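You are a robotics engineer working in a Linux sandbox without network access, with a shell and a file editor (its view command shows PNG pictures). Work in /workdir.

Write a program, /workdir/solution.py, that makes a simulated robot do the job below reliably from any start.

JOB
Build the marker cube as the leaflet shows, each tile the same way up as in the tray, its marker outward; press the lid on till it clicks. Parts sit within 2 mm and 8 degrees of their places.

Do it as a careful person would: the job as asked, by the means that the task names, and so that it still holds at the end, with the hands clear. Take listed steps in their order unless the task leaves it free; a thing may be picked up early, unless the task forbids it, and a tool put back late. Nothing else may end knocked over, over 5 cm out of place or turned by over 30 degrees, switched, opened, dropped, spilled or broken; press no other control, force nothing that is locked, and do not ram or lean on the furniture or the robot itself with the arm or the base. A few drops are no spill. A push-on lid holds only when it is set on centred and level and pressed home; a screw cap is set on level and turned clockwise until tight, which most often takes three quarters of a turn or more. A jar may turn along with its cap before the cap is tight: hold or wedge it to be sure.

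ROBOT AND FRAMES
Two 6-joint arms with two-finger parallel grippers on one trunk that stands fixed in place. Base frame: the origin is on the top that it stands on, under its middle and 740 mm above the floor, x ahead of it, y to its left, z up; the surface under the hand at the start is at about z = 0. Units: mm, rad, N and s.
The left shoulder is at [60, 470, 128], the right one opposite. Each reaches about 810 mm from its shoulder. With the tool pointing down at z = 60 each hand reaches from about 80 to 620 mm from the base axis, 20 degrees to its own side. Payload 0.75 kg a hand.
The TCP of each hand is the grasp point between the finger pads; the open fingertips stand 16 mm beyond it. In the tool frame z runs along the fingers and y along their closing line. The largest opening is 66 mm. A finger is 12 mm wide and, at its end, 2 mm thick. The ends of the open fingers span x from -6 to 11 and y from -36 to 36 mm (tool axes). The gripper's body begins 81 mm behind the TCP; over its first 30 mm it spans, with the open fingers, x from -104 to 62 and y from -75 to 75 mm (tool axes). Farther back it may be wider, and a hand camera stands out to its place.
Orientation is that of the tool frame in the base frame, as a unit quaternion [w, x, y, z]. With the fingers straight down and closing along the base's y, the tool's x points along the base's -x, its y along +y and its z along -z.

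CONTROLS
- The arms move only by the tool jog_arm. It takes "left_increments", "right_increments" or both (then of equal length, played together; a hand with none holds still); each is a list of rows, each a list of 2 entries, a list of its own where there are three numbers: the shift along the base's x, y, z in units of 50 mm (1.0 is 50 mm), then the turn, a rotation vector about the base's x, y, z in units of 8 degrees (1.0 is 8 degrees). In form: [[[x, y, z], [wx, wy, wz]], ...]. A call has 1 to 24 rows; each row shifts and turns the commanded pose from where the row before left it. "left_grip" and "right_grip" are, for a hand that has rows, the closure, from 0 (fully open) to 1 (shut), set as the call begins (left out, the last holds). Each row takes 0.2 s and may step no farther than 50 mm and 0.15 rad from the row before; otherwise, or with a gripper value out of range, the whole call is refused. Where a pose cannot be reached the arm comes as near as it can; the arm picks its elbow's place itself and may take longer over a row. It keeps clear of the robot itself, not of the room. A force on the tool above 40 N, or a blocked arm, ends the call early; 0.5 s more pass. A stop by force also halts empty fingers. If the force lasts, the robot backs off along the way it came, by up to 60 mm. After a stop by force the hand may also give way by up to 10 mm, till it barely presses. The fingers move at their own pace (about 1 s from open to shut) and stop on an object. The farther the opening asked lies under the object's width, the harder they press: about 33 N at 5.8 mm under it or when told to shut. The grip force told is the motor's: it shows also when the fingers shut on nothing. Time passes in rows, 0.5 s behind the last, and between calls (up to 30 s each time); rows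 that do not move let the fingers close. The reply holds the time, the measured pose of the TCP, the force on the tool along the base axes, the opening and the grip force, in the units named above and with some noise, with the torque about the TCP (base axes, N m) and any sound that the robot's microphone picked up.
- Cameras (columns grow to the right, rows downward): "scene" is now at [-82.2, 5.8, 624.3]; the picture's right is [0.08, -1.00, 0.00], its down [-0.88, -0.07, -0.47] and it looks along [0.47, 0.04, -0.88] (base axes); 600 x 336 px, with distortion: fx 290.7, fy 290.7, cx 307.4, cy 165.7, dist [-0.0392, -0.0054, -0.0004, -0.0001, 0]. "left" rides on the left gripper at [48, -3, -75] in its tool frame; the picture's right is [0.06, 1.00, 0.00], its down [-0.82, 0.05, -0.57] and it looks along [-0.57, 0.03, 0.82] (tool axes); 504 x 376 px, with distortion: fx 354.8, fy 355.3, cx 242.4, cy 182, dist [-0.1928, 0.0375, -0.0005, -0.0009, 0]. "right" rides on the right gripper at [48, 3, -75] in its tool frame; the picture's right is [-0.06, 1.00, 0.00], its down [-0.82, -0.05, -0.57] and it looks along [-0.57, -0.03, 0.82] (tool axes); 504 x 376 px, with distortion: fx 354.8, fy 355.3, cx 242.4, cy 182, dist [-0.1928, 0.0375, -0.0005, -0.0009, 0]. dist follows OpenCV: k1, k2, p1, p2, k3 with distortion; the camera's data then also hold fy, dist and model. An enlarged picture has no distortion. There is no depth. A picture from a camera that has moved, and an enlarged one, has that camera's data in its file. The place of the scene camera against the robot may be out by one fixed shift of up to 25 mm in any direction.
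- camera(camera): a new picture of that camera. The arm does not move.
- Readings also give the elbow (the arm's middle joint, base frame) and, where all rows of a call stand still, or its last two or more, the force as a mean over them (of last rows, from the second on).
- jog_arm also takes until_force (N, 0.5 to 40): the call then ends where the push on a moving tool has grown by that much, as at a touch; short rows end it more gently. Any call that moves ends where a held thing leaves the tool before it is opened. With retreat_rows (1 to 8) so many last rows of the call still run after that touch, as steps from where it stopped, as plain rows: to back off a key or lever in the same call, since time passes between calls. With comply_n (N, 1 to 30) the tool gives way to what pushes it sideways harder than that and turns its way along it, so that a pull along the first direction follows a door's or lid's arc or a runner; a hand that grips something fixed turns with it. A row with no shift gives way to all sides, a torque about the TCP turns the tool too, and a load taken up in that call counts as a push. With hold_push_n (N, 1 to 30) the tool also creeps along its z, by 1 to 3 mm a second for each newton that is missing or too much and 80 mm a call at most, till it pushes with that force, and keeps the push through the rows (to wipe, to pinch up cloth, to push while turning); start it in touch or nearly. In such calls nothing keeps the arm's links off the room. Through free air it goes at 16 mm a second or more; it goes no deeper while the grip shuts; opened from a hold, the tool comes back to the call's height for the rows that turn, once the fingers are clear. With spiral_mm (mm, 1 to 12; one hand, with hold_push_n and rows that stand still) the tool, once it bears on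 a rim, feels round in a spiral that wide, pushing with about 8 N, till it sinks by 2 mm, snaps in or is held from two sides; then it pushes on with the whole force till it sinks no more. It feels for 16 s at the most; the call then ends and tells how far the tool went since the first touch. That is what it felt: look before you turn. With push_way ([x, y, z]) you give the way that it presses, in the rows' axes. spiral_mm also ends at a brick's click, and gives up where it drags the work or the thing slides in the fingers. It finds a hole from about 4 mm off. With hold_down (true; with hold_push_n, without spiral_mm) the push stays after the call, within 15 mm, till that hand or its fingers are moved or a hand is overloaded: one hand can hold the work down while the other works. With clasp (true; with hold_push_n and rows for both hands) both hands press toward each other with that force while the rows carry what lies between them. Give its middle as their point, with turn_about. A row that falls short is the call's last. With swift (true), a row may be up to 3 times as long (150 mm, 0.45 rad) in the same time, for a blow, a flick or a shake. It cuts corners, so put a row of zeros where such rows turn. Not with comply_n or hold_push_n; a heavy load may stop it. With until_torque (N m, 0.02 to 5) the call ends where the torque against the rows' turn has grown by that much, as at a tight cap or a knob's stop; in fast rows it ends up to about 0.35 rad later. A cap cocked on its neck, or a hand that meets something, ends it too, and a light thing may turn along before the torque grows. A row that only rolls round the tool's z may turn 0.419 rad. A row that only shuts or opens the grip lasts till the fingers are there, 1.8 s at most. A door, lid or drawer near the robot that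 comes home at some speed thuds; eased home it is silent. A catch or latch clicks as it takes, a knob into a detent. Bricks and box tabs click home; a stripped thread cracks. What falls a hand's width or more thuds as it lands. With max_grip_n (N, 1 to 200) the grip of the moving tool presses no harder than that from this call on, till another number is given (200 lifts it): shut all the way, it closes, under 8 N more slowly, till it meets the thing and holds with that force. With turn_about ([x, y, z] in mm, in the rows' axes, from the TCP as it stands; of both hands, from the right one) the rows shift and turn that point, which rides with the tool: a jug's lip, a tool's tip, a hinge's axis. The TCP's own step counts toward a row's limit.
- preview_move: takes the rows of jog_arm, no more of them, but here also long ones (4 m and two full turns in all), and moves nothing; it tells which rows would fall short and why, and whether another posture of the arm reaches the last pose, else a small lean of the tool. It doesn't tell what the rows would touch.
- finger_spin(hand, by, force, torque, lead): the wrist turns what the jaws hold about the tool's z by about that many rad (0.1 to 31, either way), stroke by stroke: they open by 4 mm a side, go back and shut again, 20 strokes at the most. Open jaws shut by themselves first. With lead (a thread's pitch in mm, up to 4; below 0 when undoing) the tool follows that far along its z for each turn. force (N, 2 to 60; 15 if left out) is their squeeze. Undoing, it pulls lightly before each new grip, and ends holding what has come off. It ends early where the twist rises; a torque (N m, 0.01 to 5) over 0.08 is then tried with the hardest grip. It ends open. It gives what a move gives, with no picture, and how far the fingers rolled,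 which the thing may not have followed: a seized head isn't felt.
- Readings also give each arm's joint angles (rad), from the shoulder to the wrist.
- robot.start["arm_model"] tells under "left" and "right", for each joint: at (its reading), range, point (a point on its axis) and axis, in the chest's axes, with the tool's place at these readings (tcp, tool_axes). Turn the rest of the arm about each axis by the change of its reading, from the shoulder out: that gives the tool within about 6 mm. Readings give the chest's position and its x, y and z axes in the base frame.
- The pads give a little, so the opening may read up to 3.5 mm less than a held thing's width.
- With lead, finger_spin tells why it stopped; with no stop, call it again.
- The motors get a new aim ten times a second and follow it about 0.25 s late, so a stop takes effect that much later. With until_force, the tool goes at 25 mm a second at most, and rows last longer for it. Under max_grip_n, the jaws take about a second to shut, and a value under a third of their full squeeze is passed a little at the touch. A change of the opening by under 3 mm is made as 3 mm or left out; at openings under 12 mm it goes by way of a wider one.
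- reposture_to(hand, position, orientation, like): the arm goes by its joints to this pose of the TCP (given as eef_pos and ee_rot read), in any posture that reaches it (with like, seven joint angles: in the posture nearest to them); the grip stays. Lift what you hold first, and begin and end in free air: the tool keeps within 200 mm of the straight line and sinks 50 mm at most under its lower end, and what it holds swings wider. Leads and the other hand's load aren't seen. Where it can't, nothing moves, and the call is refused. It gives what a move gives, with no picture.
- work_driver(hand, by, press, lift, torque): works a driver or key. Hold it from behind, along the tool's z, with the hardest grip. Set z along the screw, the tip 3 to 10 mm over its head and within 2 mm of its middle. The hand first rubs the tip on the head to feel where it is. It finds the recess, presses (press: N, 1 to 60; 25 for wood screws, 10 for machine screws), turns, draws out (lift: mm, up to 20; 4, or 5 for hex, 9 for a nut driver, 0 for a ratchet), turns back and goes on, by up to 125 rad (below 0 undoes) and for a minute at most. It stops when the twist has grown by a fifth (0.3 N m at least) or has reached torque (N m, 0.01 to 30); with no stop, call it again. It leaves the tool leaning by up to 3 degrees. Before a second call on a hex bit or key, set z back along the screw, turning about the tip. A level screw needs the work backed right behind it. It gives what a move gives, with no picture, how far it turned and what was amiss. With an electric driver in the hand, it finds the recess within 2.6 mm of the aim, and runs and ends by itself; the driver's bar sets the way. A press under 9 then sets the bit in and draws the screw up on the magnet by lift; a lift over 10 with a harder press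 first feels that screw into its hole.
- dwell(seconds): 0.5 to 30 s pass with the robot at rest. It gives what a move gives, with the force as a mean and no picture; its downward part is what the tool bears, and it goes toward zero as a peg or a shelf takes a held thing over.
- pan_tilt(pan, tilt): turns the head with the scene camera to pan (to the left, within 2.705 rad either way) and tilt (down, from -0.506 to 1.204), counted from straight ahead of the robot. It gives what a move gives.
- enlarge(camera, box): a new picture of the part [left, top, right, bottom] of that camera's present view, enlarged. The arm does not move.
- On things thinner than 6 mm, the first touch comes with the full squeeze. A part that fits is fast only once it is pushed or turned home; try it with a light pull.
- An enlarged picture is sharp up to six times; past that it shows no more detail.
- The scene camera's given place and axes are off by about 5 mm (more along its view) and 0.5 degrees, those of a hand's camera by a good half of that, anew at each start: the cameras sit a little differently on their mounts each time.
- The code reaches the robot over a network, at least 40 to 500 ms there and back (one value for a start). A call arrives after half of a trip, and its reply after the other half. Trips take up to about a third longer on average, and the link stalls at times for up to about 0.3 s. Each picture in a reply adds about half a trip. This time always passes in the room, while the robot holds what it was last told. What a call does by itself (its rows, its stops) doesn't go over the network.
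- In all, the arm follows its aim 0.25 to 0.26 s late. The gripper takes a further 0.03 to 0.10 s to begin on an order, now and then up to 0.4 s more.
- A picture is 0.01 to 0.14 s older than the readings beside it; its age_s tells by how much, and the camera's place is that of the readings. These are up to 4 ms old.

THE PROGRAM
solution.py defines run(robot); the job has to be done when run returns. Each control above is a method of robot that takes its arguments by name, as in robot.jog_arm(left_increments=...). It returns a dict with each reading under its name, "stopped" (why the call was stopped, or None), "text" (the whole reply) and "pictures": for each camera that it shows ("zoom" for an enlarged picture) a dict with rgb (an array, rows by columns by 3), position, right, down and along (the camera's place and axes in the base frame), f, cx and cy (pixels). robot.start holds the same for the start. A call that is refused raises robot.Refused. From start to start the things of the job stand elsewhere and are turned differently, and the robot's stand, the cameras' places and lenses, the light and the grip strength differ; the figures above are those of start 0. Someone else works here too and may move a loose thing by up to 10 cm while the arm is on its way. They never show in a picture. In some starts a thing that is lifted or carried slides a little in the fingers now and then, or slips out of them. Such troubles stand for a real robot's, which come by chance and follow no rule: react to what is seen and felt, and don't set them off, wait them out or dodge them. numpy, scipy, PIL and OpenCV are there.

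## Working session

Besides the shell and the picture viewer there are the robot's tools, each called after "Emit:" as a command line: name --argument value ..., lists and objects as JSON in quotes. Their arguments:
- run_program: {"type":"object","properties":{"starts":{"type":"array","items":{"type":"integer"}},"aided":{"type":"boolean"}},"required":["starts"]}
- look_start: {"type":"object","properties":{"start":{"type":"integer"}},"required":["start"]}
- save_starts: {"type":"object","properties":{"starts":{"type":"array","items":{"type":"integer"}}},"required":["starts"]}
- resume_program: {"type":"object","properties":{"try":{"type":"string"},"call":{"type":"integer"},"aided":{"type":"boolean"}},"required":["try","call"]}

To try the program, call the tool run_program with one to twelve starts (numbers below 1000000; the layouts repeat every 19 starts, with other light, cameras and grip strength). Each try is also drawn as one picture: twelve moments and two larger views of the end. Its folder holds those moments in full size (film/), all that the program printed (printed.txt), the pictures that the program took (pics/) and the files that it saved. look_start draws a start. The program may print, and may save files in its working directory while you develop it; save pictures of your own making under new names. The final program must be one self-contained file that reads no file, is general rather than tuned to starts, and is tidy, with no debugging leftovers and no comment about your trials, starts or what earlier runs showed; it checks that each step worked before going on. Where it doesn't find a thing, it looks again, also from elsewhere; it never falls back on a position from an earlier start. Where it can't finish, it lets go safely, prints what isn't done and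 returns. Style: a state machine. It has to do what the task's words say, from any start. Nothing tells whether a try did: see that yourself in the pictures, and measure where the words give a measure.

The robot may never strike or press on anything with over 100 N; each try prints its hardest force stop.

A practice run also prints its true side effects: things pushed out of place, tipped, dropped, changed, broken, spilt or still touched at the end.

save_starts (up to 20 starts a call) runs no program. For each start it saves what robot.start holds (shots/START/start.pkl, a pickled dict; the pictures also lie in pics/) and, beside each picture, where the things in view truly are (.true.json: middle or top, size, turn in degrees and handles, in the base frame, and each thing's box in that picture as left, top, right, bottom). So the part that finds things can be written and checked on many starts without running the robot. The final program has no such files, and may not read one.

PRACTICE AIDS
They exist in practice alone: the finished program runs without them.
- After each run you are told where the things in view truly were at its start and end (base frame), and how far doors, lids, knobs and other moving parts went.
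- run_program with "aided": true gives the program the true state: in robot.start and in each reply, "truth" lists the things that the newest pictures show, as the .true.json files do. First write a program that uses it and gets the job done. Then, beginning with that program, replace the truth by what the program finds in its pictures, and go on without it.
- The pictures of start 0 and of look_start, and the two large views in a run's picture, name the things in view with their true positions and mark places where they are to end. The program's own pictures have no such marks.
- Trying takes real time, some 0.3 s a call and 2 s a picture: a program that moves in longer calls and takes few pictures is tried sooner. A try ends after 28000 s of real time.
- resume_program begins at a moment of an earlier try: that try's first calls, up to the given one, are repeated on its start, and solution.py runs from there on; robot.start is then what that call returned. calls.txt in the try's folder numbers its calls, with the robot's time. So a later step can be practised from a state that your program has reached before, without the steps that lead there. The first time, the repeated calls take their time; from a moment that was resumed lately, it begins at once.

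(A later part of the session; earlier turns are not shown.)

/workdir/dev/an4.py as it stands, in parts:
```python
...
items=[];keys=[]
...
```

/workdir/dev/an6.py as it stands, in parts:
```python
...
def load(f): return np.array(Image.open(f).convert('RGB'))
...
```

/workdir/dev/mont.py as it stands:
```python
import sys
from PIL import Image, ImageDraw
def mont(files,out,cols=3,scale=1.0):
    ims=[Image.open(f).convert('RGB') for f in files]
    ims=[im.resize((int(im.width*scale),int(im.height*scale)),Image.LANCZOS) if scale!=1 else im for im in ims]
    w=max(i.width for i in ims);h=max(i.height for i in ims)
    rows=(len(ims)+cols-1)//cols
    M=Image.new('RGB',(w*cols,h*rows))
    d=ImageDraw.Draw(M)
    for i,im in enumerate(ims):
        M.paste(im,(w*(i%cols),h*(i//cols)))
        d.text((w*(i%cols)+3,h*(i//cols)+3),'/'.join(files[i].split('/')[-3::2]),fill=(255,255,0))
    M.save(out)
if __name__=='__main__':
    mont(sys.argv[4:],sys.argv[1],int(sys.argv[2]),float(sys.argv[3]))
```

View /workdir/dev/a.png

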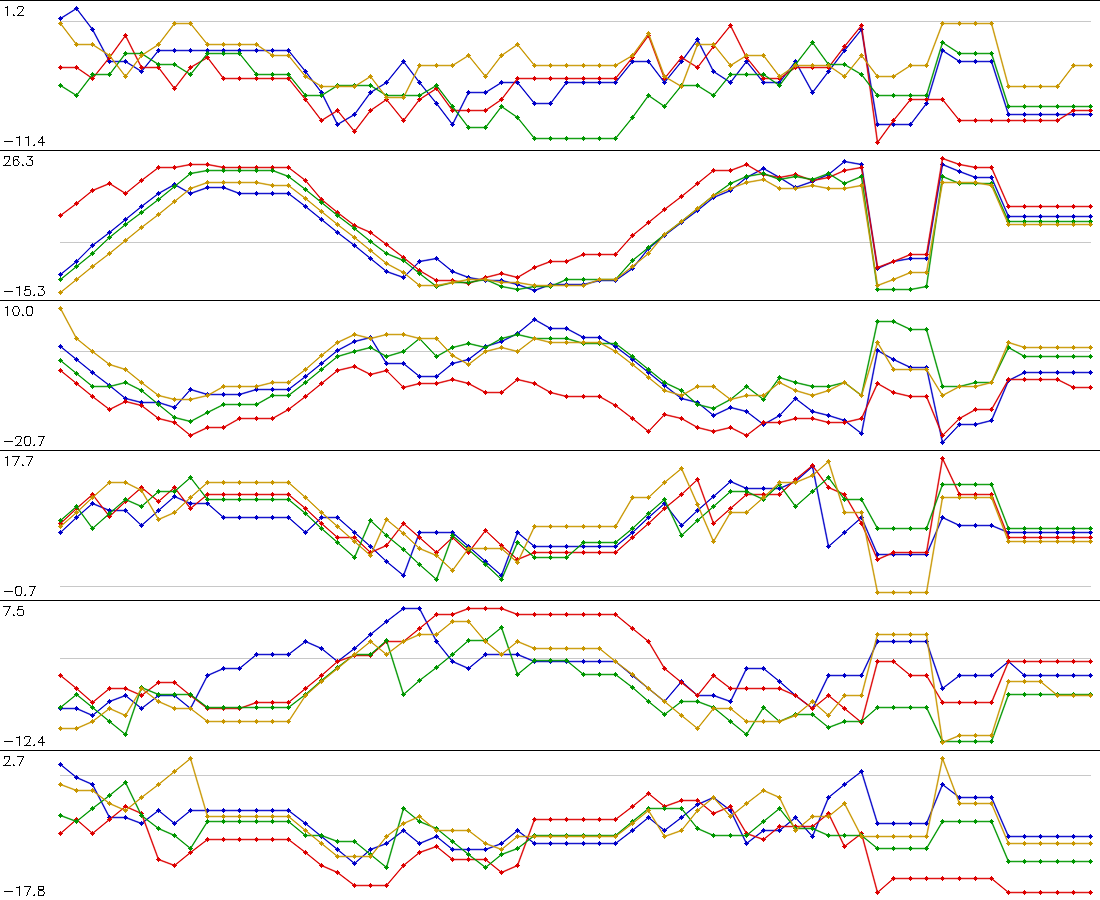

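```bash
cd /workdir; cat dev/an3.py; echo ------; cat dev/an4.py; echo -----; cat dev/an2.py | head -50; cat runs/006_start3/pics/006_zoom.json runs/006_start3/pics/005_left.json; python - <<'E'
import pickle
d=pickle.load(open('/workdir/shots/0/start.pkl','rb'))
print(d.keys()); print(d['arm_model']['left']); print({k:(v if k!='rgb' else v.shape) for k,v in d['pictures']['left'].items()})
E
```

```text
import pickle,sys; sys.path.insert(0,'dev')
from vis0 import *
from explib import q2R
from scipy.optimize import least_squares
np.set_printoptions(suppress=True,precision=2,linewidth=200)
L=pickle.load(open('runs/006_start3/log.pkl','rb'))
def toolT(r,h): return pose(q2R(r[h+'_ee_rot']),r[h+'_eef_pos'])
for h in('left','right'):
    Ts=[]
    for s in range(19):
        d=pickle.load(open(f'shots/{s}/start.pkl','rb'));Ts.append(inv(toolT(d,h))@View(d['pictures'][h]).T)
    print(h,np.mean(Ts,0).round(4).tolist(),np.std(Ts,0).max(0))
# triangulate hand-picked points
def px(x,y,k):
    x0=[100,150,150,150][k]; return [x0+(x-800*(k%2)+.5)/4-.5,80+(y-600*(k//2)+.5)/4-.5]
obs={'AL':[(0,93,78),(1,978,90),(2,326,696)],'BL':[(0,107,190),(1,981,210),(2,320,820)],'AR':[(1,1361,114),(2,415,706)],'BR':[(1,1342,235),(2,405,830)],'HL':[(1,915,308),(2,280,920)],'HR':[(1,1408,330),(2,444,925)]}
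V=[View(L[i]['reply']['pictures']['left']) for i in (47,51,53,55)]
TT=[toolT(L[i]['last'],'left') for i in (47,51,53,55)];W=[L[i]['last']['left_gripper_width'] for i in (47,51,53,55)]
for k,o in obs.items():
    sg=-1 if k[1]=='L' else 1
    f=lambda X:np.concatenate([V[i].project(apply(TT[i],X+[0,sg*W[i]/2,0]))-px(x,y,i) for i,x,y in o])
    r=least_squares(f,[5,0,16.]);print(k,r.x,r.fun)
ims=[]
for i in (47,49,51,53):
    v=View(L[i]['reply']['pictures']['left'])
    ims.append(cv2.resize((np.clip(v.rgb/200.,0,1)**0.5*255).astype(np.uint8),None,fx=1.5,fy=1.5))
tile_up(ims,'dev/a.png',2)
------
import pickle,sys; sys.path.insert(0,'dev')
from vis0 import *
from explib import q2R
from scipy.optimize import least_squares
np.set_printoptions(suppress=True,precision=2,linewidth=200)
L=pickle.load(open('runs/006_start3/log.pkl','rb'))
def toolT(r,h): return pose(q2R(r[h+'_ee_rot']),r[h+'_eef_pos'])
def segs(g,w):
    xa,xb,y,z,cx,cy,t,dx,dy=g; S=[]
    for s in(-1,1):
        m=np.array([1,s,1]);o=np.array([0,s*w/2,0])
        A=np.array([xa,y,z]);B=np.array([xb,y,z]);C=B+[cx,cy,-35];A2=A+[0,t,0];D=A2+[dx,dy,-30]
        S+=[(a*m+o,b*m+o,n) for a,b,n in((A,B,8),(B,C,16),(A2,D,16))]
    P=np.vstack([a+((np.arange(n)+1)/(n+1))[:,None]*(b-a) for a,b,n in S]);D=np.vstack([np.tile((b-a)/np.linalg.norm(b-a),(n,1)) for a,b,n in S])
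    return P,D
items=[];keys=[]
for s in range(19):
    d=pickle.load(open(f'shots/{s}/start.pkl','rb'))
    for h in('left','right'):
        keys.append((s,h));items.append((len(keys)-1,View(d['pictures'][h]),toolT(d,h),66.))
for i in(47,49,51,53):
    items+=[(keys.index((3,'left')),View(L[i]['reply']['pictures']['left']),toolT(L[i]['last'],'left'),L[i]['last']['left_gripper_width'])]*3
# init edges from picked pixels
V=[View(L[i]['reply']['pictures']['left']) for i in (49,53)];TT=[toolT(L[i]['last'],'left') for i in (49,53)]
g=np.array([9,-0.5,0.3,15.7,-9,0.5,1.,5,11])
def dist(v,T,g,w,k,px):
    P,_=segs(g,w);uv=v.project(apply(T,P))[k];d=uv[-1]-uv[0];d/=np.linalg.norm(d);e=np.array(px)/1.5-uv[0];return d[0]*e[1]-d[1]*e[0]
def f0(x):
    gg=g.copy();gg[[4,5,7,8]]=x
    return [dist(V[0],TT[0],gg,46,slice(8,24),(930-756,420)),dist(V[1],TT[1],gg,6,slice(8,24),(1027-756,1127-564)),dist(V[0],TT[0],gg,46,slice(24,40),(0,220)),dist(V[1],TT[1],gg,6,slice(24,40),(873-756,819-564))]
g[[4,5,7,8]]=least_squares(f0,g[[4,5,7,8]]).x;print(g)
X=np.zeros((len(keys),6))
for k,v,T,w in items[:38]:
    sc,T1=search(v,lambda eye:segs(g,w),[T],20,centre=(4,0,16));E=inv(T)@T1;X[k,:3]=apply(E,[4,0,16])-[4,0,16]
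def Tk(T,x): return T@pose(None,x[:3])@pose(None,(48,0,-75))@pose(rot(np.radians(x[3:])))@pose(None,(-48,0,75))
for reach in(8,6,5,4,3,2,2):
    obs=[]
    for k,v,T,w in items:
        P,D=segs(g,w);Tt=Tk(T,X[k]);uv=v.project(apply(Tt,P));t=v.project(apply(Tt,P+.1*D))-uv;n=np.c_[-t[:,1],t[:,0]];n/=np.linalg.norm(n,axis=1)[:,None]
        off,ww=find_edges(v,uv,n,reach,1.0);ww*=(uv>3).all(1)&(uv<[500,372]).all(1);obs.append((uv+off[:,None]*n,n,np.sqrt(ww)))
    def f(x):
        gg=x[:9];XX=x[9:].reshape(-1,6);out=[(XX/[1.5,1.5,1.5,.3,.3,.3]).ravel()*.3]
        for (k,v,T,w),(tg,n,ww) in zip(items,obs): out.append(ww*((v.project(apply(Tk(T,XX[k]),segs(gg,w)[0]))-tg)*n).sum(1))
        return np.concatenate(out)
    x=np.r_[g,X.ravel()];r0=f(x);Jm=np.stack([(f(x+e*1e-4)-r0)*1e4 for e in np.eye(len(x))],1);dx=np.zeros(len(x))
    for it in range(6):
        r=r0+Jm@dx;w=1/(1+(r/max(.5,reach/2/(it+1)))**2)**2;w[:X.size]=1
        dx=-np.linalg.solve(Jm.T@(Jm*w[:,None])+1e-3*np.eye(len(x)),Jm.T@(w*r0))
    x+=dx;g=x[:9];X=x[9:].reshape(-1,6)
    print(g,np.median(abs(r[X.size:])),X.mean(0),X.std(0))
print(X[:10])

R=r[X.size:].reshape(len(items),-1);print(np.median(R[:38:2],0),np.median(R[1:38:2],0),np.median(R[38:],0),sep='\n')
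-----
import pickle,sys,time; sys.path.insert(0,'dev')
from vis0 import *
np.set_printoptions(suppress=True,precision=2,linewidth=200)
M=frame_model(); T0=pose(rot_z(-120),[155,-29,0])
ims=[]
for run in ['004','005']:
  L=pickle.load(open(f'runs/{run}_start0/log.pkl','rb'))
  for i,l in enumerate(L):
    for c,p in l['reply']['pictures'].items():
        if c=='scene' or (run=='005' and L[i-1]['tag'].startswith('loop')): continue
        v=View(p); t=time.time()
        eye=v.T[:3,3]
        poses=[pose(None,(T0[:3,3]-eye)*k)@T0@pose(rot_z(a)) for a in(-4,0,4) for k in(-0.06,0,0.06)]
        sc,T=search(v,M,poses,int(v.f[0]*0.14))
        T,q,info=fit(v,M,T,np.array([10,10,10,5,5,5.]))
        E=T0@inv(T)   # read -> true
        tcp=np.array(l['last']['right_eef_pos'])
        print(run,i,c,'%.2f %.2f'%(sc,q),'tcp true-read',apply(E,tcp)-tcp,'cam',apply(E,eye)-eye,'rot',np.degrees(rotvec(E[:3,:3])),'sd',np.sqrt(np.diag(info['cov']))[:3],'%.1fs'%(time.time()-t))
        if run=='004' and c=='zoom' or i in(7,): ims.append(draw(v,info,1.2))
tile_up(ims,'dev/a.png')
{"position": [36.6, 118.4, 139.8], "right": [-0.0589, 0.9983, -0.0045], "down": [0.8095, 0.0503, 0.585], "along": [0.5842, 0.0309, -0.811], "f": 920.4, "cx": 244.6, "cy": 193.4, "age_s": 0.091}{"position": [36.6, 118.5, 139.8], "right": [-0.0589, 0.9983, -0.0044], "down": [0.8095, 0.0503, 0.585], "along": [0.5842, 0.0309, -0.811], "f": 354.8, "cx": 242.4, "cy": 182.0, "fy": 355.3, "dist": [-0.1928, 0.0375, -0.0005, -0.0009, 0], "model": "radial", "age_s": 0.122}dict_keys(['stopped', 'text', 'clock', 'left_eef_pos', 'left_ee_rot', 'left_wrist_force', 'left_moment', 'left_gripper_width', 'left_gripper_force', 'left_joint angles', 'left_elbow', 'right_eef_pos', 'right_ee_rot', 'right_wrist_force', 'right_moment', 'right_gripper_width',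 'right_gripper_force', 'right_joint angles', 'right_elbow', 'chest position', 'chest axes', 'head pan, tilt', 'pictures', 'arm_model'])
{'at': [0.89274, 0.22707, 0.0, 1.29783, 0.00017, 1.62979, 0.89099], 'range': [[-3.05433, 3.05433], [-1.81514, 1.22173], [0.0, 0.0], [0.03491, 3.10669], [-3.05433, 3.05433], [-1.8326, 2.19911], [-3.05433, 3.05433]], 'point': [[60.0, 470.0, -48.0], [60.0, 470.0, 0.0], [60.0, 470.0, 0.0], [138.7, 372.2, 278.9], [264.1, 216.6, 288.1], [326.7, 138.8, 292.7], [325.9, 139.9, 188.0]], 'axis': [[0.0, 0.0, -1.0], [0.7788, 0.6273, 0.0], [0.0, 0.0, 0.0], [0.7788, 0.6273, 0.0], [-0.6266, 0.778, -0.0459], [0.7788, 0.6273, -0.0002], [0.0083, -0.01, 0.9999]], 'slides': [False, False, False, False, False, False, False], 'tcp': [325.2, 140.8, 93.0], 'tool_axes': [[-1.0, 0.0009, 0.0075], [0.0009, 0.9999, 0.01], [-0.0075, 0.01, -0.9999]]}
{'position': array([279. , 136.4, 297.1]), 'right': array([-0.0598,  0.9982,  0.0108]), 'down': array([0.8204, 0.0431, 0.5701]), 'along': array([ 0.5685,  0.0429, -0.8216]), 'f': 354.8, 'cx': 242.4, 'cy': 182.0, 'fy': 355.3, 'dist': array([-0.1928,  0.0375, -0.0005, -0.0009,  0.    ]), 'model': 'radial', 'age_s': 0.032, 'rgb': (376, 504, 3)}
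```

```bash
cd /workdir; python dev/mont.py dev/a.png 3 1.0 runs/006_start3/pics/0{55,58,60,63}_left.png runs/006_start3/pics/07[45]_zoom.png
```

```text
(no output)
```

View /workdir/dev/a.png

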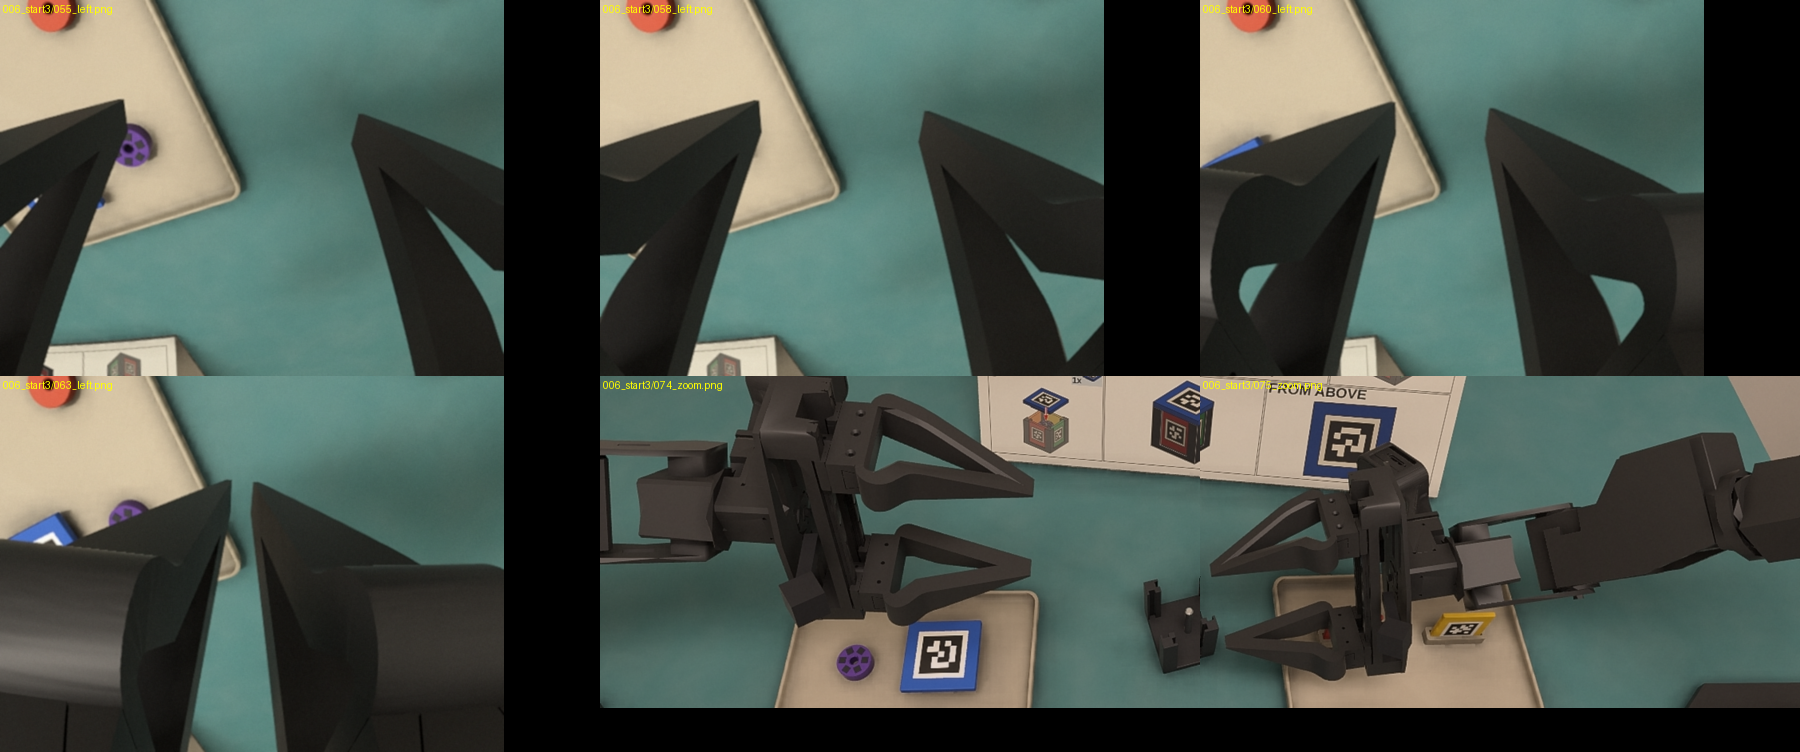

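```bash
mkdir -p /workdir/src; cd /workdir; cat > src/00_head.py <<'E'
"""Builds the marker cube: three rings onto the pin, four tiles into the frame, the lid on top.

Lengths are in mm and poses are 4x4 matrices in the base frame, as the arm's motors read it.
The motors misjudge where a hand truly is, so every grasp and every fit is aimed with that hand's
own camera, which sees the fingers, the held part and the frame in one picture.
"""
import enum
import itertools

import cv2
import numpy as np
from scipy.spatial import ConvexHull
from scipy.spatial.transform import Rotation
E
cat > src/10_geom.py <<'E'


# ---------------------------------------------------------------------------------------------
# Poses
# ---------------------------------------------------------------------------------------------

def pose(R=None, p=(0, 0, 0)):
    T = np.eye(4)
    T[:3, 3] = p
    if R is not None:
        T[:3, :3] = R
    return T


def shift(x=0, y=0, z=0):
    return pose(None, (x, y, z))


def rotation(vector):
    return cv2.Rodrigues(np.array(vector, float))[0]


def rotation_vector(R):
    return Rotation.from_matrix(R[:3, :3]).as_rotvec()


def turn(axis, degrees):
    return pose(rotation(np.radians(degrees) * np.eye(3)["xyz".index(axis)]))


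def about(point, T):
    """The motion T, carried out about a point instead of the origin."""
    return shift(*point) @ T @ shift(*-np.asarray(point, float))


def inverse(T):
    return pose(T[:3, :3].T, -T[:3, :3].T @ T[:3, 3])


def apply(T, points):
    return np.asarray(points, float) @ T[:3, :3].T + T[:3, 3]


def unit(v):
    return v / np.maximum(np.linalg.norm(v, axis=-1, keepdims=True), 1e-9)


def nearest_rotation(columns):
    u, _, v = np.linalg.svd(np.array(columns, float).T)
    return u @ v


def angle_between(a, b):
    return np.degrees(np.arccos(np.clip(unit(np.asarray(a, float)) @ unit(np.asarray(b, float)), -1, 1)))


def swing(a, b):
    """The smallest rotation that takes direction a to direction b."""
    return pose(rotation(unit(np.cross(a, b)) * np.radians(angle_between(a, b))))


def yaw_of(T):
    return np.degrees(np.arctan2(T[1, 0], T[0, 0]))


UP = np.array([0.0, 0.0, 1.0])
DOWN = pose(np.diag([-1.0, 1.0, -1.0]))
E
cat > src/30_arm.py <<'E'


# ---------------------------------------------------------------------------------------------
# Arms
# ---------------------------------------------------------------------------------------------

JOINTS = [0, 1, 3, 4, 5, 6]
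JOINT_PLAY = np.array([1.5, 15.0, 6.5, 4.0, 4.0, 2.5]) / 1000    # half the dead band of each joint
FULL_OPENING = 66.0


class Link:
    """The line to the robot. It keeps the newest readings."""

    def __init__(self, robot):
        self.robot = robot
        self.readings = robot.start

    def call(self, control, **arguments):
        reply = getattr(self.robot, control)(**arguments)
        if "left_eef_pos" in reply:
            self.readings = reply
        return reply


class Chain:
    """The kinematics of one arm."""

    def __init__(self, model, chest):
        self.zero = np.array(model["at"])[JOINTS]
        self.limits = np.array(model["range"])[JOINTS]
        self.points = np.array(model["point"])[JOINTS] + chest
        self.axes = unit(np.array(model["axis"])[JOINTS])
        self.tool = pose(nearest_rotation(model["tool_axes"]), np.array(model["tcp"]) + chest)

    def forward(self, q, point=(0, 0, 0)):
        """The tool's pose, and the Jacobian of a point on the tool."""
        R, p = np.eye(3), np.zeros(3)
        axes, pivots = np.empty((6, 3)), np.empty((6, 3))
        for i in range(6):
            axes[i], pivots[i] = R @ self.axes[i], R @ self.points[i] + p
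            R = R @ rotation(self.axes[i] * (q[i] - self.zero[i]))
            p = pivots[i] - R @ self.points[i]
        T = pose(R, p) @ self.tool
        return T, np.hstack([np.cross(axes, apply(T, point) - pivots), axes]).T

    def solve(self, goal, seed):
        """The joint angles near the seed that reach the goal, or None."""
        q = np.array(seed, float)
        for _ in range(40):
            T, jacobian = self.forward(q)
            error = np.r_[goal[:3, 3] - T[:3, 3], rotation_vector(goal @ inverse(T))]
            step = np.linalg.lstsq(jacobian, error, rcond=None)[0]
            q += step * min(1.0, 0.4 / max(abs(step).max(), 1e-9))
            if abs(step).max() < 1e-5:
                return q
        return None

    def posture(self, goal):
        """The elbow-up joint angles for a pose, or None where a joint would pass its limit."""
        offset = goal[:2, 3] - self.points[0, :2]
        start = self.tool[:2, 3] - self.points[0, :2]
        swivel = np.arctan2(start[0] * offset[1] - start[1] * offset[0], start @ offset)
        seed = np.array([self.zero[0] + swivel * self.axes[0, 2], 0.2, 1.7, 0.0, 1.3, 0.0])
        T = self.forward(seed)[0]
        seed[5] = np.sign(self.forward(seed)[1][3:, 5] @ T[:3, 2]) * rotation_vector(
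            inverse(T) @ swing(goal[:3, 2], T[:3, 2]) @ goal)[2]
        q = self.solve(goal, seed)
        if q is None:
            return None
        q[5] = (q[5] + np.pi) % (2 * np.pi) - np.pi
        return q if self.slack(q) > 0.03 else None

    def slack(self, q):
        return min((q - self.limits[:, 0]).min(), (self.limits[:, 1] - q).min())


class Arm:
    """Moves one arm. Its joints stick and sag, so each is commanded somewhat beyond its goal."""

    def __init__(self, link, side):
        self.link, self.side = link, side
        self.chain = Chain(link.readings["arm_model"][side], np.array(link.readings["chest position"]))
        self.bias = np.array([-6.0, 6.0, -6.0, 9.0, -4.0, -9.0]) / 1000
        self.heading = np.zeros(6)
        self.rebase()

    def read(self, name):
        return self.link.readings[f"{self.side}_{name}"]

    @property
    def tool(self):
        w, x, y, z = self.read("ee_rot")
        return pose(Rotation.from_quat([x, y, z, w]).as_matrix(), self.read("eef_pos"))

    @property
    def joints(self):
        """Taken from the tool's pose, which reads more finely than the joints do."""
        coarse = np.array(self.read("joint angles"))[JOINTS]
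        fine = self.chain.solve(self.tool, coarse)
        return coarse if fine is None else fine

    @property
    def opening(self):
        return self.read("gripper_width")

    def rebase(self):
        self.command = self.joints
        self.commanded_pose = self.tool

    def rows(self, commands):
        """The jog rows that lead through these joint commands, and the pose they end at."""
        rows, last = [], self.commanded_pose
        for command in commands:
            T = self.chain.forward(command)[0]
            move, twist = T[:3, 3] - last[:3, 3], rotation_vector(T @ inverse(last))
            count = int(max(np.linalg.norm(move) / 49, np.linalg.norm(twist) / 0.148)) + 1
            rows += [[list(move / count / 50), list(np.degrees(twist) / count / 8)]] * count
            last = T
        return rows, last

    def send(self, commands, rest=0, **options):
        """Plays joint commands. Returns False if the robot broke off."""
        rows, self.commanded_pose = self.rows(commands)
        self.command = commands[-1]
        rows += [[[0, 0, 0], [0, 0, 0]]] * rest
        for first in range(0, len(rows), 24):
            reply = self.link.call("jog_arm", **{f"{self.side}_increments": rows[first:first + 24]}, **options)
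            if reply["stopped"] or any("out of reach" in key for key in reply):
                self.rebase()
                return False
        return True

    def follow(self, path, rest=1, **options):
        """Goes through a list of joint angles."""
        commands, last = [], self.joints
        for q in path:
            self.heading = np.where(abs(q - last) > 0.001, np.sign(q - last), self.heading)
            commands.append(q + self.bias + JOINT_PLAY * self.heading)
            last = q
        return self.send(commands, rest, **options)

    def line(self, start, goal, pace):
        """Joint angles along a straight, eased move; the wrist turns the way that its limits allow."""
        end = self.chain.posture(goal)
        if end is None:
            return None
        origin, jacobian = self.chain.forward(start)
        spin = sum((end - start)[i] * np.sign(jacobian[5, i]) for i in (0, 5))
        tip = rotation_vector(pose(rotation(-spin * UP)) @ goal @ inverse(origin))
        move = goal[:3, 3] - origin[:3, 3]
        length = max(np.linalg.norm(move) / pace, (abs(spin) + np.linalg.norm(tip)) / 0.135)
        count = int(length) + 1 + 2 * (length > 1.5)
        speeds = np.minimum(np.minimum(np.arange(count), np.arange(count)[::-1]) * 0.35 + 0.3, 1)
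        path = [start]
        for t in np.cumsum(speeds) / speeds.sum():
            R = rotation(t * spin * UP) @ rotation(t * tip) @ origin[:3, :3]
            q = self.chain.solve(pose(R, origin[:3, 3] + t * move), path[-1])
            if q is None or self.chain.slack(q) < min(0.02, self.chain.slack(start) - 0.01):
                return None
            path.append(q)
        return path[1:]

    def travel(self, *goals, pace=35.0, **options):
        path = [self.joints]
        for goal in goals:
            leg = self.line(path[-1], goal, pace)
            if leg is None:
                return False
            path += leg
        if not self.follow(path[1:], **options):
            return False
        moved = abs(path[-1] - path[0]) > 0.02
        self.bias += np.where(moved, np.clip(0.6 * (path[-1] - self.joints), -0.01, 0.01), 0)
        return True

    def nudge(self, step):
        """Turns some joints by small angles and learns from how far they went."""
        before, active = self.joints, step != 0
        target = before + step
        self.heading = np.where(active, np.sign(step), self.heading)
        command = np.where(active, target + self.bias + JOINT_PLAY * self.heading, self.command)
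        if not self.send([command], rest=1):
            return False
        after = self.joints
        stuck = (after - before) * self.heading < 0.3 * abs(step)
        missed = target - after
        self.bias += active * np.clip(np.where(stuck, missed + 0.0005 * self.heading, 0.6 * missed), -0.006, 0.006)
        return True

    def settle(self, goal, point=(0, 0, 0), across=1.0, height=1.0, degrees=1.0, tries=6):
        """Trims the pose until a point on the tool is close enough to where the goal puts it."""
        for attempt in range(tries + 1):
            T, jacobian = self.tool, self.chain.forward(self.joints, point)[1]
            miss = apply(goal, point) - apply(T, point)
            twist = rotation_vector(goal @ inverse(T))
            level = np.degrees(np.linalg.norm(twist[:2])) < degrees
            if (np.linalg.norm(miss[:2]) < across and abs(miss[2]) < height and level
                    and np.degrees(abs(twist[2])) < degrees):
                return True
            if attempt == tries:
                return False
            weights = 1 / np.array([across, across, height, *[np.radians(degrees)] * 3])
            if not self.nudge(fewest_joints(jacobian * weights[:, None], np.r_[miss, twist] * weights)):
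                return False

    def grip(self, opening, **options):
        closure = float(np.clip(1 - opening / FULL_OPENING, 0, 1))
        return self.send([self.command], **{f"{self.side}_grip": closure}, **options)


def fewest_joints(jacobian, error):
    """A joint step that removes a scaled error; every joint that moves adds scatter, so few do."""
    scatter = np.linalg.norm(jacobian, axis=0) * np.array([1.0, 1.0, 1.0, 3.0, 3.0, 2.0]) / 1000
    best, best_cost = None, np.inf
    for count in range(1, 7):
        for chosen in map(list, itertools.combinations(range(6), count)):
            step = np.zeros(6)
            step[chosen] = np.linalg.lstsq(jacobian[:, chosen], error, rcond=None)[0]
            cost = np.sum((error - jacobian @ step) ** 2) + np.sum(np.minimum(scatter[chosen] ** 2, 0.3) + 0.02)
            if cost < best_cost:
                best, best_cost = step, cost
    return best
E
cat > dev/trace.py <<'E'


# ---- dev trace ----
import pickle, time
np.set_printoptions(suppress=True,precision=2,linewidth=220)
LOG=[]
_call=Link.call
def _traced(self,control,**k):
    r=_call(self,control,**k)
    LOG.append(dict(name=control,args=k,reply=r,last={a:b for a,b in self.readings.items() if a!='pictures'},tag=TAG[0]))
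    if r.get('stopped') or any('out of reach' in a for a in r) or 'sound' in r.get('text','').lower():
        print('   [%d %s]'%(len(LOG),control),r.get('stopped'),[l for l in r['text'].split('\n') if not l.startswith(('left','right','chest','head','clock'))or 'reach' in l])
    return r
TAG=['']
Link.call=_traced
def save_log(robot): pickle.dump(dict(start=robot.start,log=LOG),open('log.pkl','wb'))
def truth(r,name):
    t=r['truth']; t=t['things'] if isinstance(t,dict) else t
    return [a for a in t if name in a['name']][0]
E
cat > dev/e5.py <<'E'

def run(robot):
    try:
        L=Link(robot); A={h:Arm(L,h) for h in('left','right')}
        rng=np.random.default_rng(0)
        for h,s in(('left',1),('right',-1)):
            print(A[h].travel(shift(200,s*170,230)@DOWN,shift(200,s*300,230)@DOWN))
        L.call('pan_tilt',pan=0,tilt=1.2)
        L.call('camera',camera='scene'); L.call('enlarge',camera='scene',box=[150,70,450,238])
        for h,s in(('left',1),('right',-1)):
            a=A[h]
            for k in range(5):
                G=shift(170+rng.uniform(-20,20),rng.uniform(-20,20),130)@turn('z',s*rng.uniform(-170,60))@DOWN
                a.travel(G@shift(0,0,-30),G); P=(3.5,0,50)
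                for j in range(3):
                    out=[]
                    for it in range(9):
                        e=apply(G,P)-apply(a.tool,P); out.append('%.1f/%.1f'%(np.linalg.norm(e[:2]),e[2]))
                        if a.settle(G,P,0.3,1.0,0.8,tries=0): break
                        a.settle(G,P,0.3,1.0,0.8,tries=1)
                    print(h,k,j,len(out)-1,' '.join(out),(a.bias*1000).round(0))
                    G=shift(*rng.uniform(-1.5,1.5,2),0)@G
            a.travel(shift(200,s*300,230)@DOWN)
    finally: save_log(robot)
E
cat src/00_head.py src/10_geom.py src/30_arm.py dev/trace.py dev/e5.py > solution.py
python - <<'E'
import sys,pickle,time; sys.path.insert(0,'/workdir')
from solution import *
class R: start=pickle.load(open('/workdir/shots/0/start.pkl','rb'))
L=Link(R); 
for h,s in(('left',1),('right',-1)):
    a=Arm(L,h)
    for y in (-170,-90,0,90,170):
        t=time.time();G=shift(150,0,100)@turn('z',y)@DOWN;q=a.chain.posture(G);p=a.line(a.joints,G,35)
        print(h,y,q,None if p is None else (len(p),abs(p[-1]-q).max()),time.time()-t)
E
```

```text
left -170 [ 1.38  0.46  1.34 -0.    1.33 -1.59] (25, np.float64(6.23945339839338e-14)) 0.01637434959411621
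left -90 [ 1.38  0.46  1.34 -0.    1.34 -0.19] (14, np.float64(6.328271240363392e-14)) 0.011176347732543945
left 0 [1.38 0.46 1.35 0.   1.33 1.38] (10, np.float64(5.062616992290714e-14)) 0.009175539016723633
left 90 [1.38 0.46 1.35 0.   1.33 2.95] (14, np.float64(5.928590951498336e-14)) 0.010204315185546875
left 170 [ 1.38  0.46  1.34 -0.    1.33 -1.93] (27, np.float64(6.17284001691587e-14)) 0.017132282257080078
right -170 [ 1.38  0.46  1.35 -0.    1.33 -1.94] (27, np.float64(5.440092820663267e-14)) 0.016864538192749023
right -90 [1.38 0.46 1.35 0.   1.33 2.95] (14, np.float64(5.218048215738236e-14)) 0.010177135467529297
right 0 [1.38 0.46 1.35 0.   1.33 1.38] (11, np.float64(4.0190073491430667e-14)) 0.009666681289672852
right 90 [ 1.38  0.46  1.35 -0.    1.33 -0.19] (14, np.float64(5.46229728115577e-14)) 0.010222911834716797
right 170 [ 1.38  0.46  1.35 -0.    1.33 -1.59] (25, np.float64(5.484501741648273e-14)) 0.015849590301513672
```

Emit:
run_program --starts '[4,5]'

```text
start 4: the program ran to its end; ended at 274 s after 254 calls; force stops 0; side effects: none; picture: runs/008_start4/film.png
truly, at the start (base frame, mm): cube frame middle [95.0, -26.0, 25.0], turned -91.0 degrees; brass ballast middle [59.0, 111.0, 11.0], turned -44.0 degrees; rubber damper middle [43.0, 232.0, 9.0], turned -90.0 degrees; motion sensor middle [135.0, 232.0, 9.0], turned -90.0 degrees; red marker tile middle [130.0, -147.0, 26.0], turned -88.0 degrees; green marker tile middle [42.0, -234.0, 26.0], turned -88.0 degrees; yellow marker tile middle [132.0, -231.0, 26.0], turned -88.0 degrees; orange marker tile middle [40.0, -150.0, 26.0], turned -88.0 degrees; cube lid middle [122.0, 132.0, 11.0], turned -7.0 degrees; marker cube leaflet middle [360.0, -42.0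, 133.0], turned -99.0 degrees; cube core tray middle [95.0, 190.0, 6.0], turned -90.0 degrees; marker tile tray middle [86.0, -190.0, 7.0], turned -88.0 degrees
truly, at the end (base frame, mm): cube frame middle [95.0, -26.0, 25.0], turned -91.0 degrees; brass ballast middle [59.0, 111.0, 11.0], turned -44.0 degrees; rubber damper middle [43.0, 232.0, 9.0], turned -90.0 degrees; motion sensor middle [135.0, 232.0, 9.0], turned -90.0 degrees; red marker tile middle [130.0, -147.0, 26.0], turned -88.0 degrees; green marker tile middle [42.0, -234.0, 26.0], turned -88.0 degrees; yellow marker tile middle [132.0, -231.0, 26.0], turned -88.0 degrees; orange marker tile middle [40.0, -150.0, 26.0], turned -88.0 degrees; cube lid middle [122.0, 132.0, 11.0], turned -7.0 degrees; cube core tray middle [95.0, 190.0, 6.0], turned -90.0 degrees; marker tile tray middle [86.0, -190.0, 7.0], turned -88.0 degrees; marker cube leaflet middle [360.0, -42.0, 133.0], turned -99.0 degrees
 0.6/-0.5 2.2/2.8 1.2/2.7 1.8/2.4 0.6/-0.3 0.4/-1.3 1.0/-1.4 0.7/-1.3 0.8/-1.4 [  3. -21.  28. -11. -50.   5.]
left 3 0 8 1.2/11.0 1.2/11.1 1.4/10.9 1.3/10.5 0.7/9.7 1.6/6.4 2.2/4.4 2.7/1.4 2.2/-0.2 [ -2. -21. -11.   1.   3.  -0.]
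left 3 1 2 1.9/-0.6 0.4/-0.6 0.3/-0.9 [ -2. -16. -12.   1.   3.  -1.]
left 3 2 8 1.2/-0.9 1.9/2.2 1.7/-0.8 0.7/-1.1 0.6/-0.5 0.6/-0.5 0.5/-0.4 1.5/0.2 2.1/-0.1 [ -3.  -9. -19.   2.   5.   0.]
left 4 0 6 1.2/-7.5 1.9/-2.2 2.7/-1.3 1.6/-1.2 2.0/0.6 1.2/0.9 0.3/0.7 [-11.  -7.  -2.  22. -13.  -9.]
left 4 1 8 0.4/0.7 1.6/-0.8 1.8/-1.0 1.6/0.9 0.4/-1.1 0.9/-1.1 1.9/1.3 1.4/1.3 1.1/-0.1 [-11.  -6.  -5.  21. -14.  -9.]
left 4 2 7 1.6/-0.3 0.7/-0.6 0.5/0.7 0.5/0.8 1.3/-0.7 1.6/-1.1 1.4/-0.1 0.3/-0.1 [-16.  -9.   0.  26. -14. -15.]
right 0 0 8 0.1/8.9 1.4/8.1 2.7/1.9 1.9/1.2 0.7/1.1 1.1/0.4 0.7/-0.1 0.4/-0.7 1.8/-1.3 [ -3.  -3. -16.   1.   1.  -3.]
right 0 1 2 2.3/2.7 1.2/0.6 0.1/-0.9 [ -2.  -3. -16.   2.   6.  -3.]
right 0 2 8 1.1/-0.9 0.9/1.5 0.8/-0.6 1.7/1.6 0.5/-0.8 0.9/-1.0 1.5/0.3 1.4/0.5 1.4/1.0 [ -3.   0. -25.  -3.  11.  -3.]
right 1 0 8 4.5/-5.6 2.3/-2.3 0.6/0.3 2.2/1.9 2.6/1.3 1.4/0.3 0.8/-1.2 1.4/0.4 1.0/0.9 [  6. -12. -11.  -8.   4.   5.]
right 1 1 8 2.8/-0.6 0.4/-0.5 0.9/-0.3 1.2/-0.2 2.1/0.0 1.0/0.1 1.6/0.0 0.4/0.4 0.3/0.5 [  4.  -8. -11.  -8.   6.   5.]
right 1 2 7 1.6/0.5 0.9/0.3 1.2/0.5 1.1/0.4 0.6/-0.8 0.5/-1.9 1.9/-1.8 0.2/0.4 [  4.  -6.  -6. -14.   3.   8.]
right 2 0 7 1.6/2.2 0.9/2.8 1.9/-0.6 1.8/-0.5 0.7/0.2 0.7/-0.9 1.4/0.3 0.3/-0.4 [ -2.  -2. -14.   4.   7.  -6.]
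right 2 1 8 1.6/-0.4 0.8/-0.8 0.7/0.2 1.2/-0.4 3.2/3.9 2.1/1.3 1.8/0.8 0.4/-0.9 1.0/-1.7 [ -6.   4. -25.   7.  10.  -4.]
right 2 2 8 2.3/-1.6 1.8/-1.1 1.0/-0.6 0.7/0.3 2.2/0.1 1.4/-1.6 2.2/-0.8 0.6/0.4 0.8/-1.0 [ -2.  -2. -20.   3.   9.  -3.]
right 3 0 8 1.2/-2.4 0.6/0.1 0.4/0.6 0.8/0.7 1.1/-0.5 2.2/-2.4 1.8/-2.2 0.9/-0.5 0.8/-0.5 [  3.  -2. -16. -11.   8.   6.]
right 3 1 8 1.2/-0.2 1.5/1.9 1.1/1.6 0.9/-2.0 2.7/-2.0 2.1/-0.2 0.8/0.4 2.7/3.0 2.0/2.8 [  3.  -8. -18.  -7.  12.   5.]
right 3 2 8 1.8/1.9 1.2/0.5 1.8/0.1 1.2/-0.1 0.4/-1.5 0.1/-2.0 1.0/-2.0 0.6/0.9 1.4/0.5 [  2.  -1. -27. -10.  11.   3.]
right 4 0 8 3.3/-5.7 1.7/-2.3 2.4/-1.7 2.6/-0.2 1.2/3.1 0.9/2.6 0.6/1.4 1.4/-1.7 1.5/-1.5 [ -5.  -7. -12.   9.   4.  -5.]
right 4 1 8 2.2/0.4 2.1/0.4 1.5/0.1 1.9/-0.6 2.7/-0.6 1.7/1.1 1.2/1.4 1.2/-1.3 1.3/-1.5 [ -7.  -4. -18.   9.   1.  -8.]
right 4 2 8 2.8/2.0 0.8/-0.1 3.2/-0.6 0.8/-0.0 0.7/-0.1 0.8/-0.1 1.5/-0.3 0.8/-0.2 2.2/-0.7 [ -5.  -2. -16.  10.   1.  -9.]

start 5: the program ran to its end; ended at 328 s after 230 calls; force stops 0; side effects: none; picture: runs/008_start5/film.png
truly, at the start (base frame, mm): cube frame middle [175.0, 78.0, 25.0], turned -86.0 degrees; brass ballast middle [98.0, 102.0, 7.0], turned -155.0 degrees; rubber damper middle [93.0, 282.0, 9.0], turned -90.0 degrees; motion sensor middle [185.0, 282.0, 9.0], turned -90.0 degrees; red marker tile middle [190.0, -98.0, 26.0], turned -90.0 degrees; green marker tile middle [100.0, -182.0, 26.0], turned -90.0 degrees; yellow marker tile middle [190.0, -182.0, 26.0], turned -90.0 degrees; orange marker tile middle [100.0, -98.0, 26.0], turned -90.0 degrees; cube lid middle [207.0, 197.0, 11.0], turned 45.0 degrees; marker cube leaflet middle [420.0, 1.0, 133.0], turned -92.0 degrees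; marker tile tray middle [145.0, -140.0, 7.0], turned -90.0 degrees; cube core tray middle [145.0, 240.0, 6.0], turned -90.0 degrees
truly, at the end (base frame, mm): cube frame middle [175.0, 78.0, 25.0], turned -86.0 degrees; brass ballast middle [98.0, 102.0, 7.0], turned -155.0 degrees; rubber damper middle [93.0, 282.0, 9.0], turned -90.0 degrees; motion sensor middle [185.0, 282.0, 9.0], turned -90.0 degrees; red marker tile middle [190.0, -98.0, 26.0], turned -90.0 degrees; green marker tile middle [100.0, -182.0, 26.0], turned -90.0 degrees; yellow marker tile middle [190.0, -182.0, 26.0], turned -90.0 degrees; orange marker tile middle [100.0, -98.0, 26.0], turned -90.0 degrees; cube lid middle [207.0, 197.0, 11.0], turned 45.0 degrees; cube core tray middle [145.0, 240.0, 6.0], turned -90.0 degrees; marker tile tray middle [145.0, -140.0, 7.0], turned -90.0 degrees; marker cube leaflet middle [420.0, 1.0, 133.0], turned -92.0 degrees
-26.   8.]
left 2 0 8 2.2/-1.8 0.8/-0.3 0.6/0.7 2.0/1.0 1.2/0.6 0.9/0.6 1.4/-2.1 1.3/0.4 0.7/0.2 [  5. -24.  12. -13. -30.   8.]
left 2 1 8 2.6/-0.6 3.0/-0.8 1.8/2.6 1.2/0.0 1.4/-3.5 0.8/-3.4 1.0/-3.3 0.8/-1.6 1.8/0.9 [  8. -24.  14. -14. -32.   8.]
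left 2 2 4 0.9/0.9 0.8/0.6 1.8/-1.9 0.5/0.8 0.2/-0.1 [  5. -24.  11. -14. -32.   8.]
left 3 0 8 3.8/-2.8 3.1/-1.9 3.5/-0.4 2.4/0.8 2.6/0.7 2.0/1.7 2.3/1.7 2.9/-0.4 1.1/-0.9 [ -2.  -0. -20.   4.   3.  -3.]
left 3 1 8 1.8/0.5 1.1/0.2 0.9/0.1 1.5/0.1 1.0/0.1 0.5/-0.1 1.6/-0.5 1.1/-0.6 0.3/1.4 [ -3.  -4. -21.   5.  10.  -2.]
left 3 2 3 1.7/1.3 1.6/1.5 0.4/0.6 0.2/0.4 [ -2. -11. -17.   7.  10.  -1.]
left 4 0 8 3.5/-2.2 2.5/-1.1 0.9/-1.1 1.7/-0.2 1.9/0.3 1.2/1.2 1.8/3.0 2.4/2.7 1.6/1.6 [-13. -14.  -5.  20.  -9. -11.]
left 4 1 6 3.2/-2.8 1.6/-2.1 0.8/1.1 1.8/0.9 1.4/-1.5 1.0/-0.6 0.0/-0.3 [ -7. -12.  -2.  19. -10.  -9.]
left 4 2 2 0.6/-0.3 0.4/0.1 0.1/0.5 [ -6. -12.   0.  19. -10.  -9.]
right 0 0 8 0.7/2.5 1.8/3.0 1.6/0.2 1.8/0.1 1.1/0.0 1.0/0.2 2.3/0.5 0.6/0.6 1.7/2.6 [ -0.   8. -16.  -6.   4.  -1.]
right 0 1 1 2.2/1.6 0.2/-0.6 [ -1.   8. -15.  -6.   4.  -1.]
right 0 2 2 1.1/-0.6 1.2/-0.9 0.3/-0.5 [ -1.   8. -13.  -6.   4.  -1.]
right 1 0 8 1.1/-1.3 0.8/-0.6 0.8/-0.2 4.8/0.8 2.4/0.8 1.1/0.8 0.4/-0.6 0.7/-1.0 0.8/0.2 [  6.   0.   0. -16. -12.   7.]
right 1 1 8 1.0/0.2 0.5/-0.0 1.6/0.1 1.1/1.2 1.2/0.9 0.6/-0.1 1.1/-1.4 2.5/-1.3 1.5/0.0 [  6.  -4.  -0. -21. -10.   4.]
right 1 2 8 1.3/0.2 2.2/0.1 1.0/0.2 0.7/-0.1 0.7/-0.3 1.6/0.7 1.6/0.4 1.0/-0.8 1.2/-1.2 [  6.  -2.  -1. -21. -11.   9.]
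right 2 0 8 0.7/-3.6 1.0/-0.9 1.4/1.3 3.2/0.9 1.9/-0.2 2.0/-0.3 1.2/-0.2 0.4/-0.2 0.4/-0.2 [  0.  12. -17.  -2.   8.   3.]
right 2 1 8 2.7/0.4 1.9/0.9 1.5/-0.3 0.9/-0.2 1.6/-0.4 0.6/-0.5 0.7/-0.4 1.0/-0.4 1.6/-0.3 [ -2.  11. -16.  -1.   5.  -1.]
right 2 2 8 1.3/0.0 0.2/3.6 1.3/2.6 0.4/2.3 0.4/-0.6 0.4/-0.8 0.6/-1.0 0.9/-1.7 0.8/-1.7 [ -3.  10. -16.  -2.  -0. -10.]
right 3 0 8 1.3/-1.5 1.5/-0.5 1.5/1.1 2.0/4.5 1.8/4.1 1.1/0.4 1.0/-0.6 0.8/-0.9 0.7/-0.0 [  4.  -8. -11. -12.  -2.   4.]
right 3 1 2 1.4/-0.1 1.3/-0.5 0.3/0.1 [  4.  -8. -11. -14.  -2.   4.]
right 3 2 2 1.8/0.1 0.3/0.1 0.2/-0.1 [  3.  -8. -11. -14.   0.   4.]
right 4 0 8 3.8/-9.6 0.9/-1.3 2.4/1.5 3.1/1.4 2.2/1.3 2.0/1.2 0.8/-1.8 1.0/-1.8 0.8/-1.3 [-5.  8. -6. 13. -2. -7.]
right 4 1 4 1.4/-0.5 1.5/0.1 1.9/1.3 1.5/1.0 0.1/-0.4 [ -5.  12. -10.  13.  -0. -11.]
right 4 2 8 1.4/-0.4 1.7/-0.5 1.0/-0.5 0.4/-0.6 0.8/-0.5 1.2/1.4 1.3/-0.2 0.9/-0.5 0.1/-0.6 [ -6.  12. -10.  14.  -3. -11.]
```

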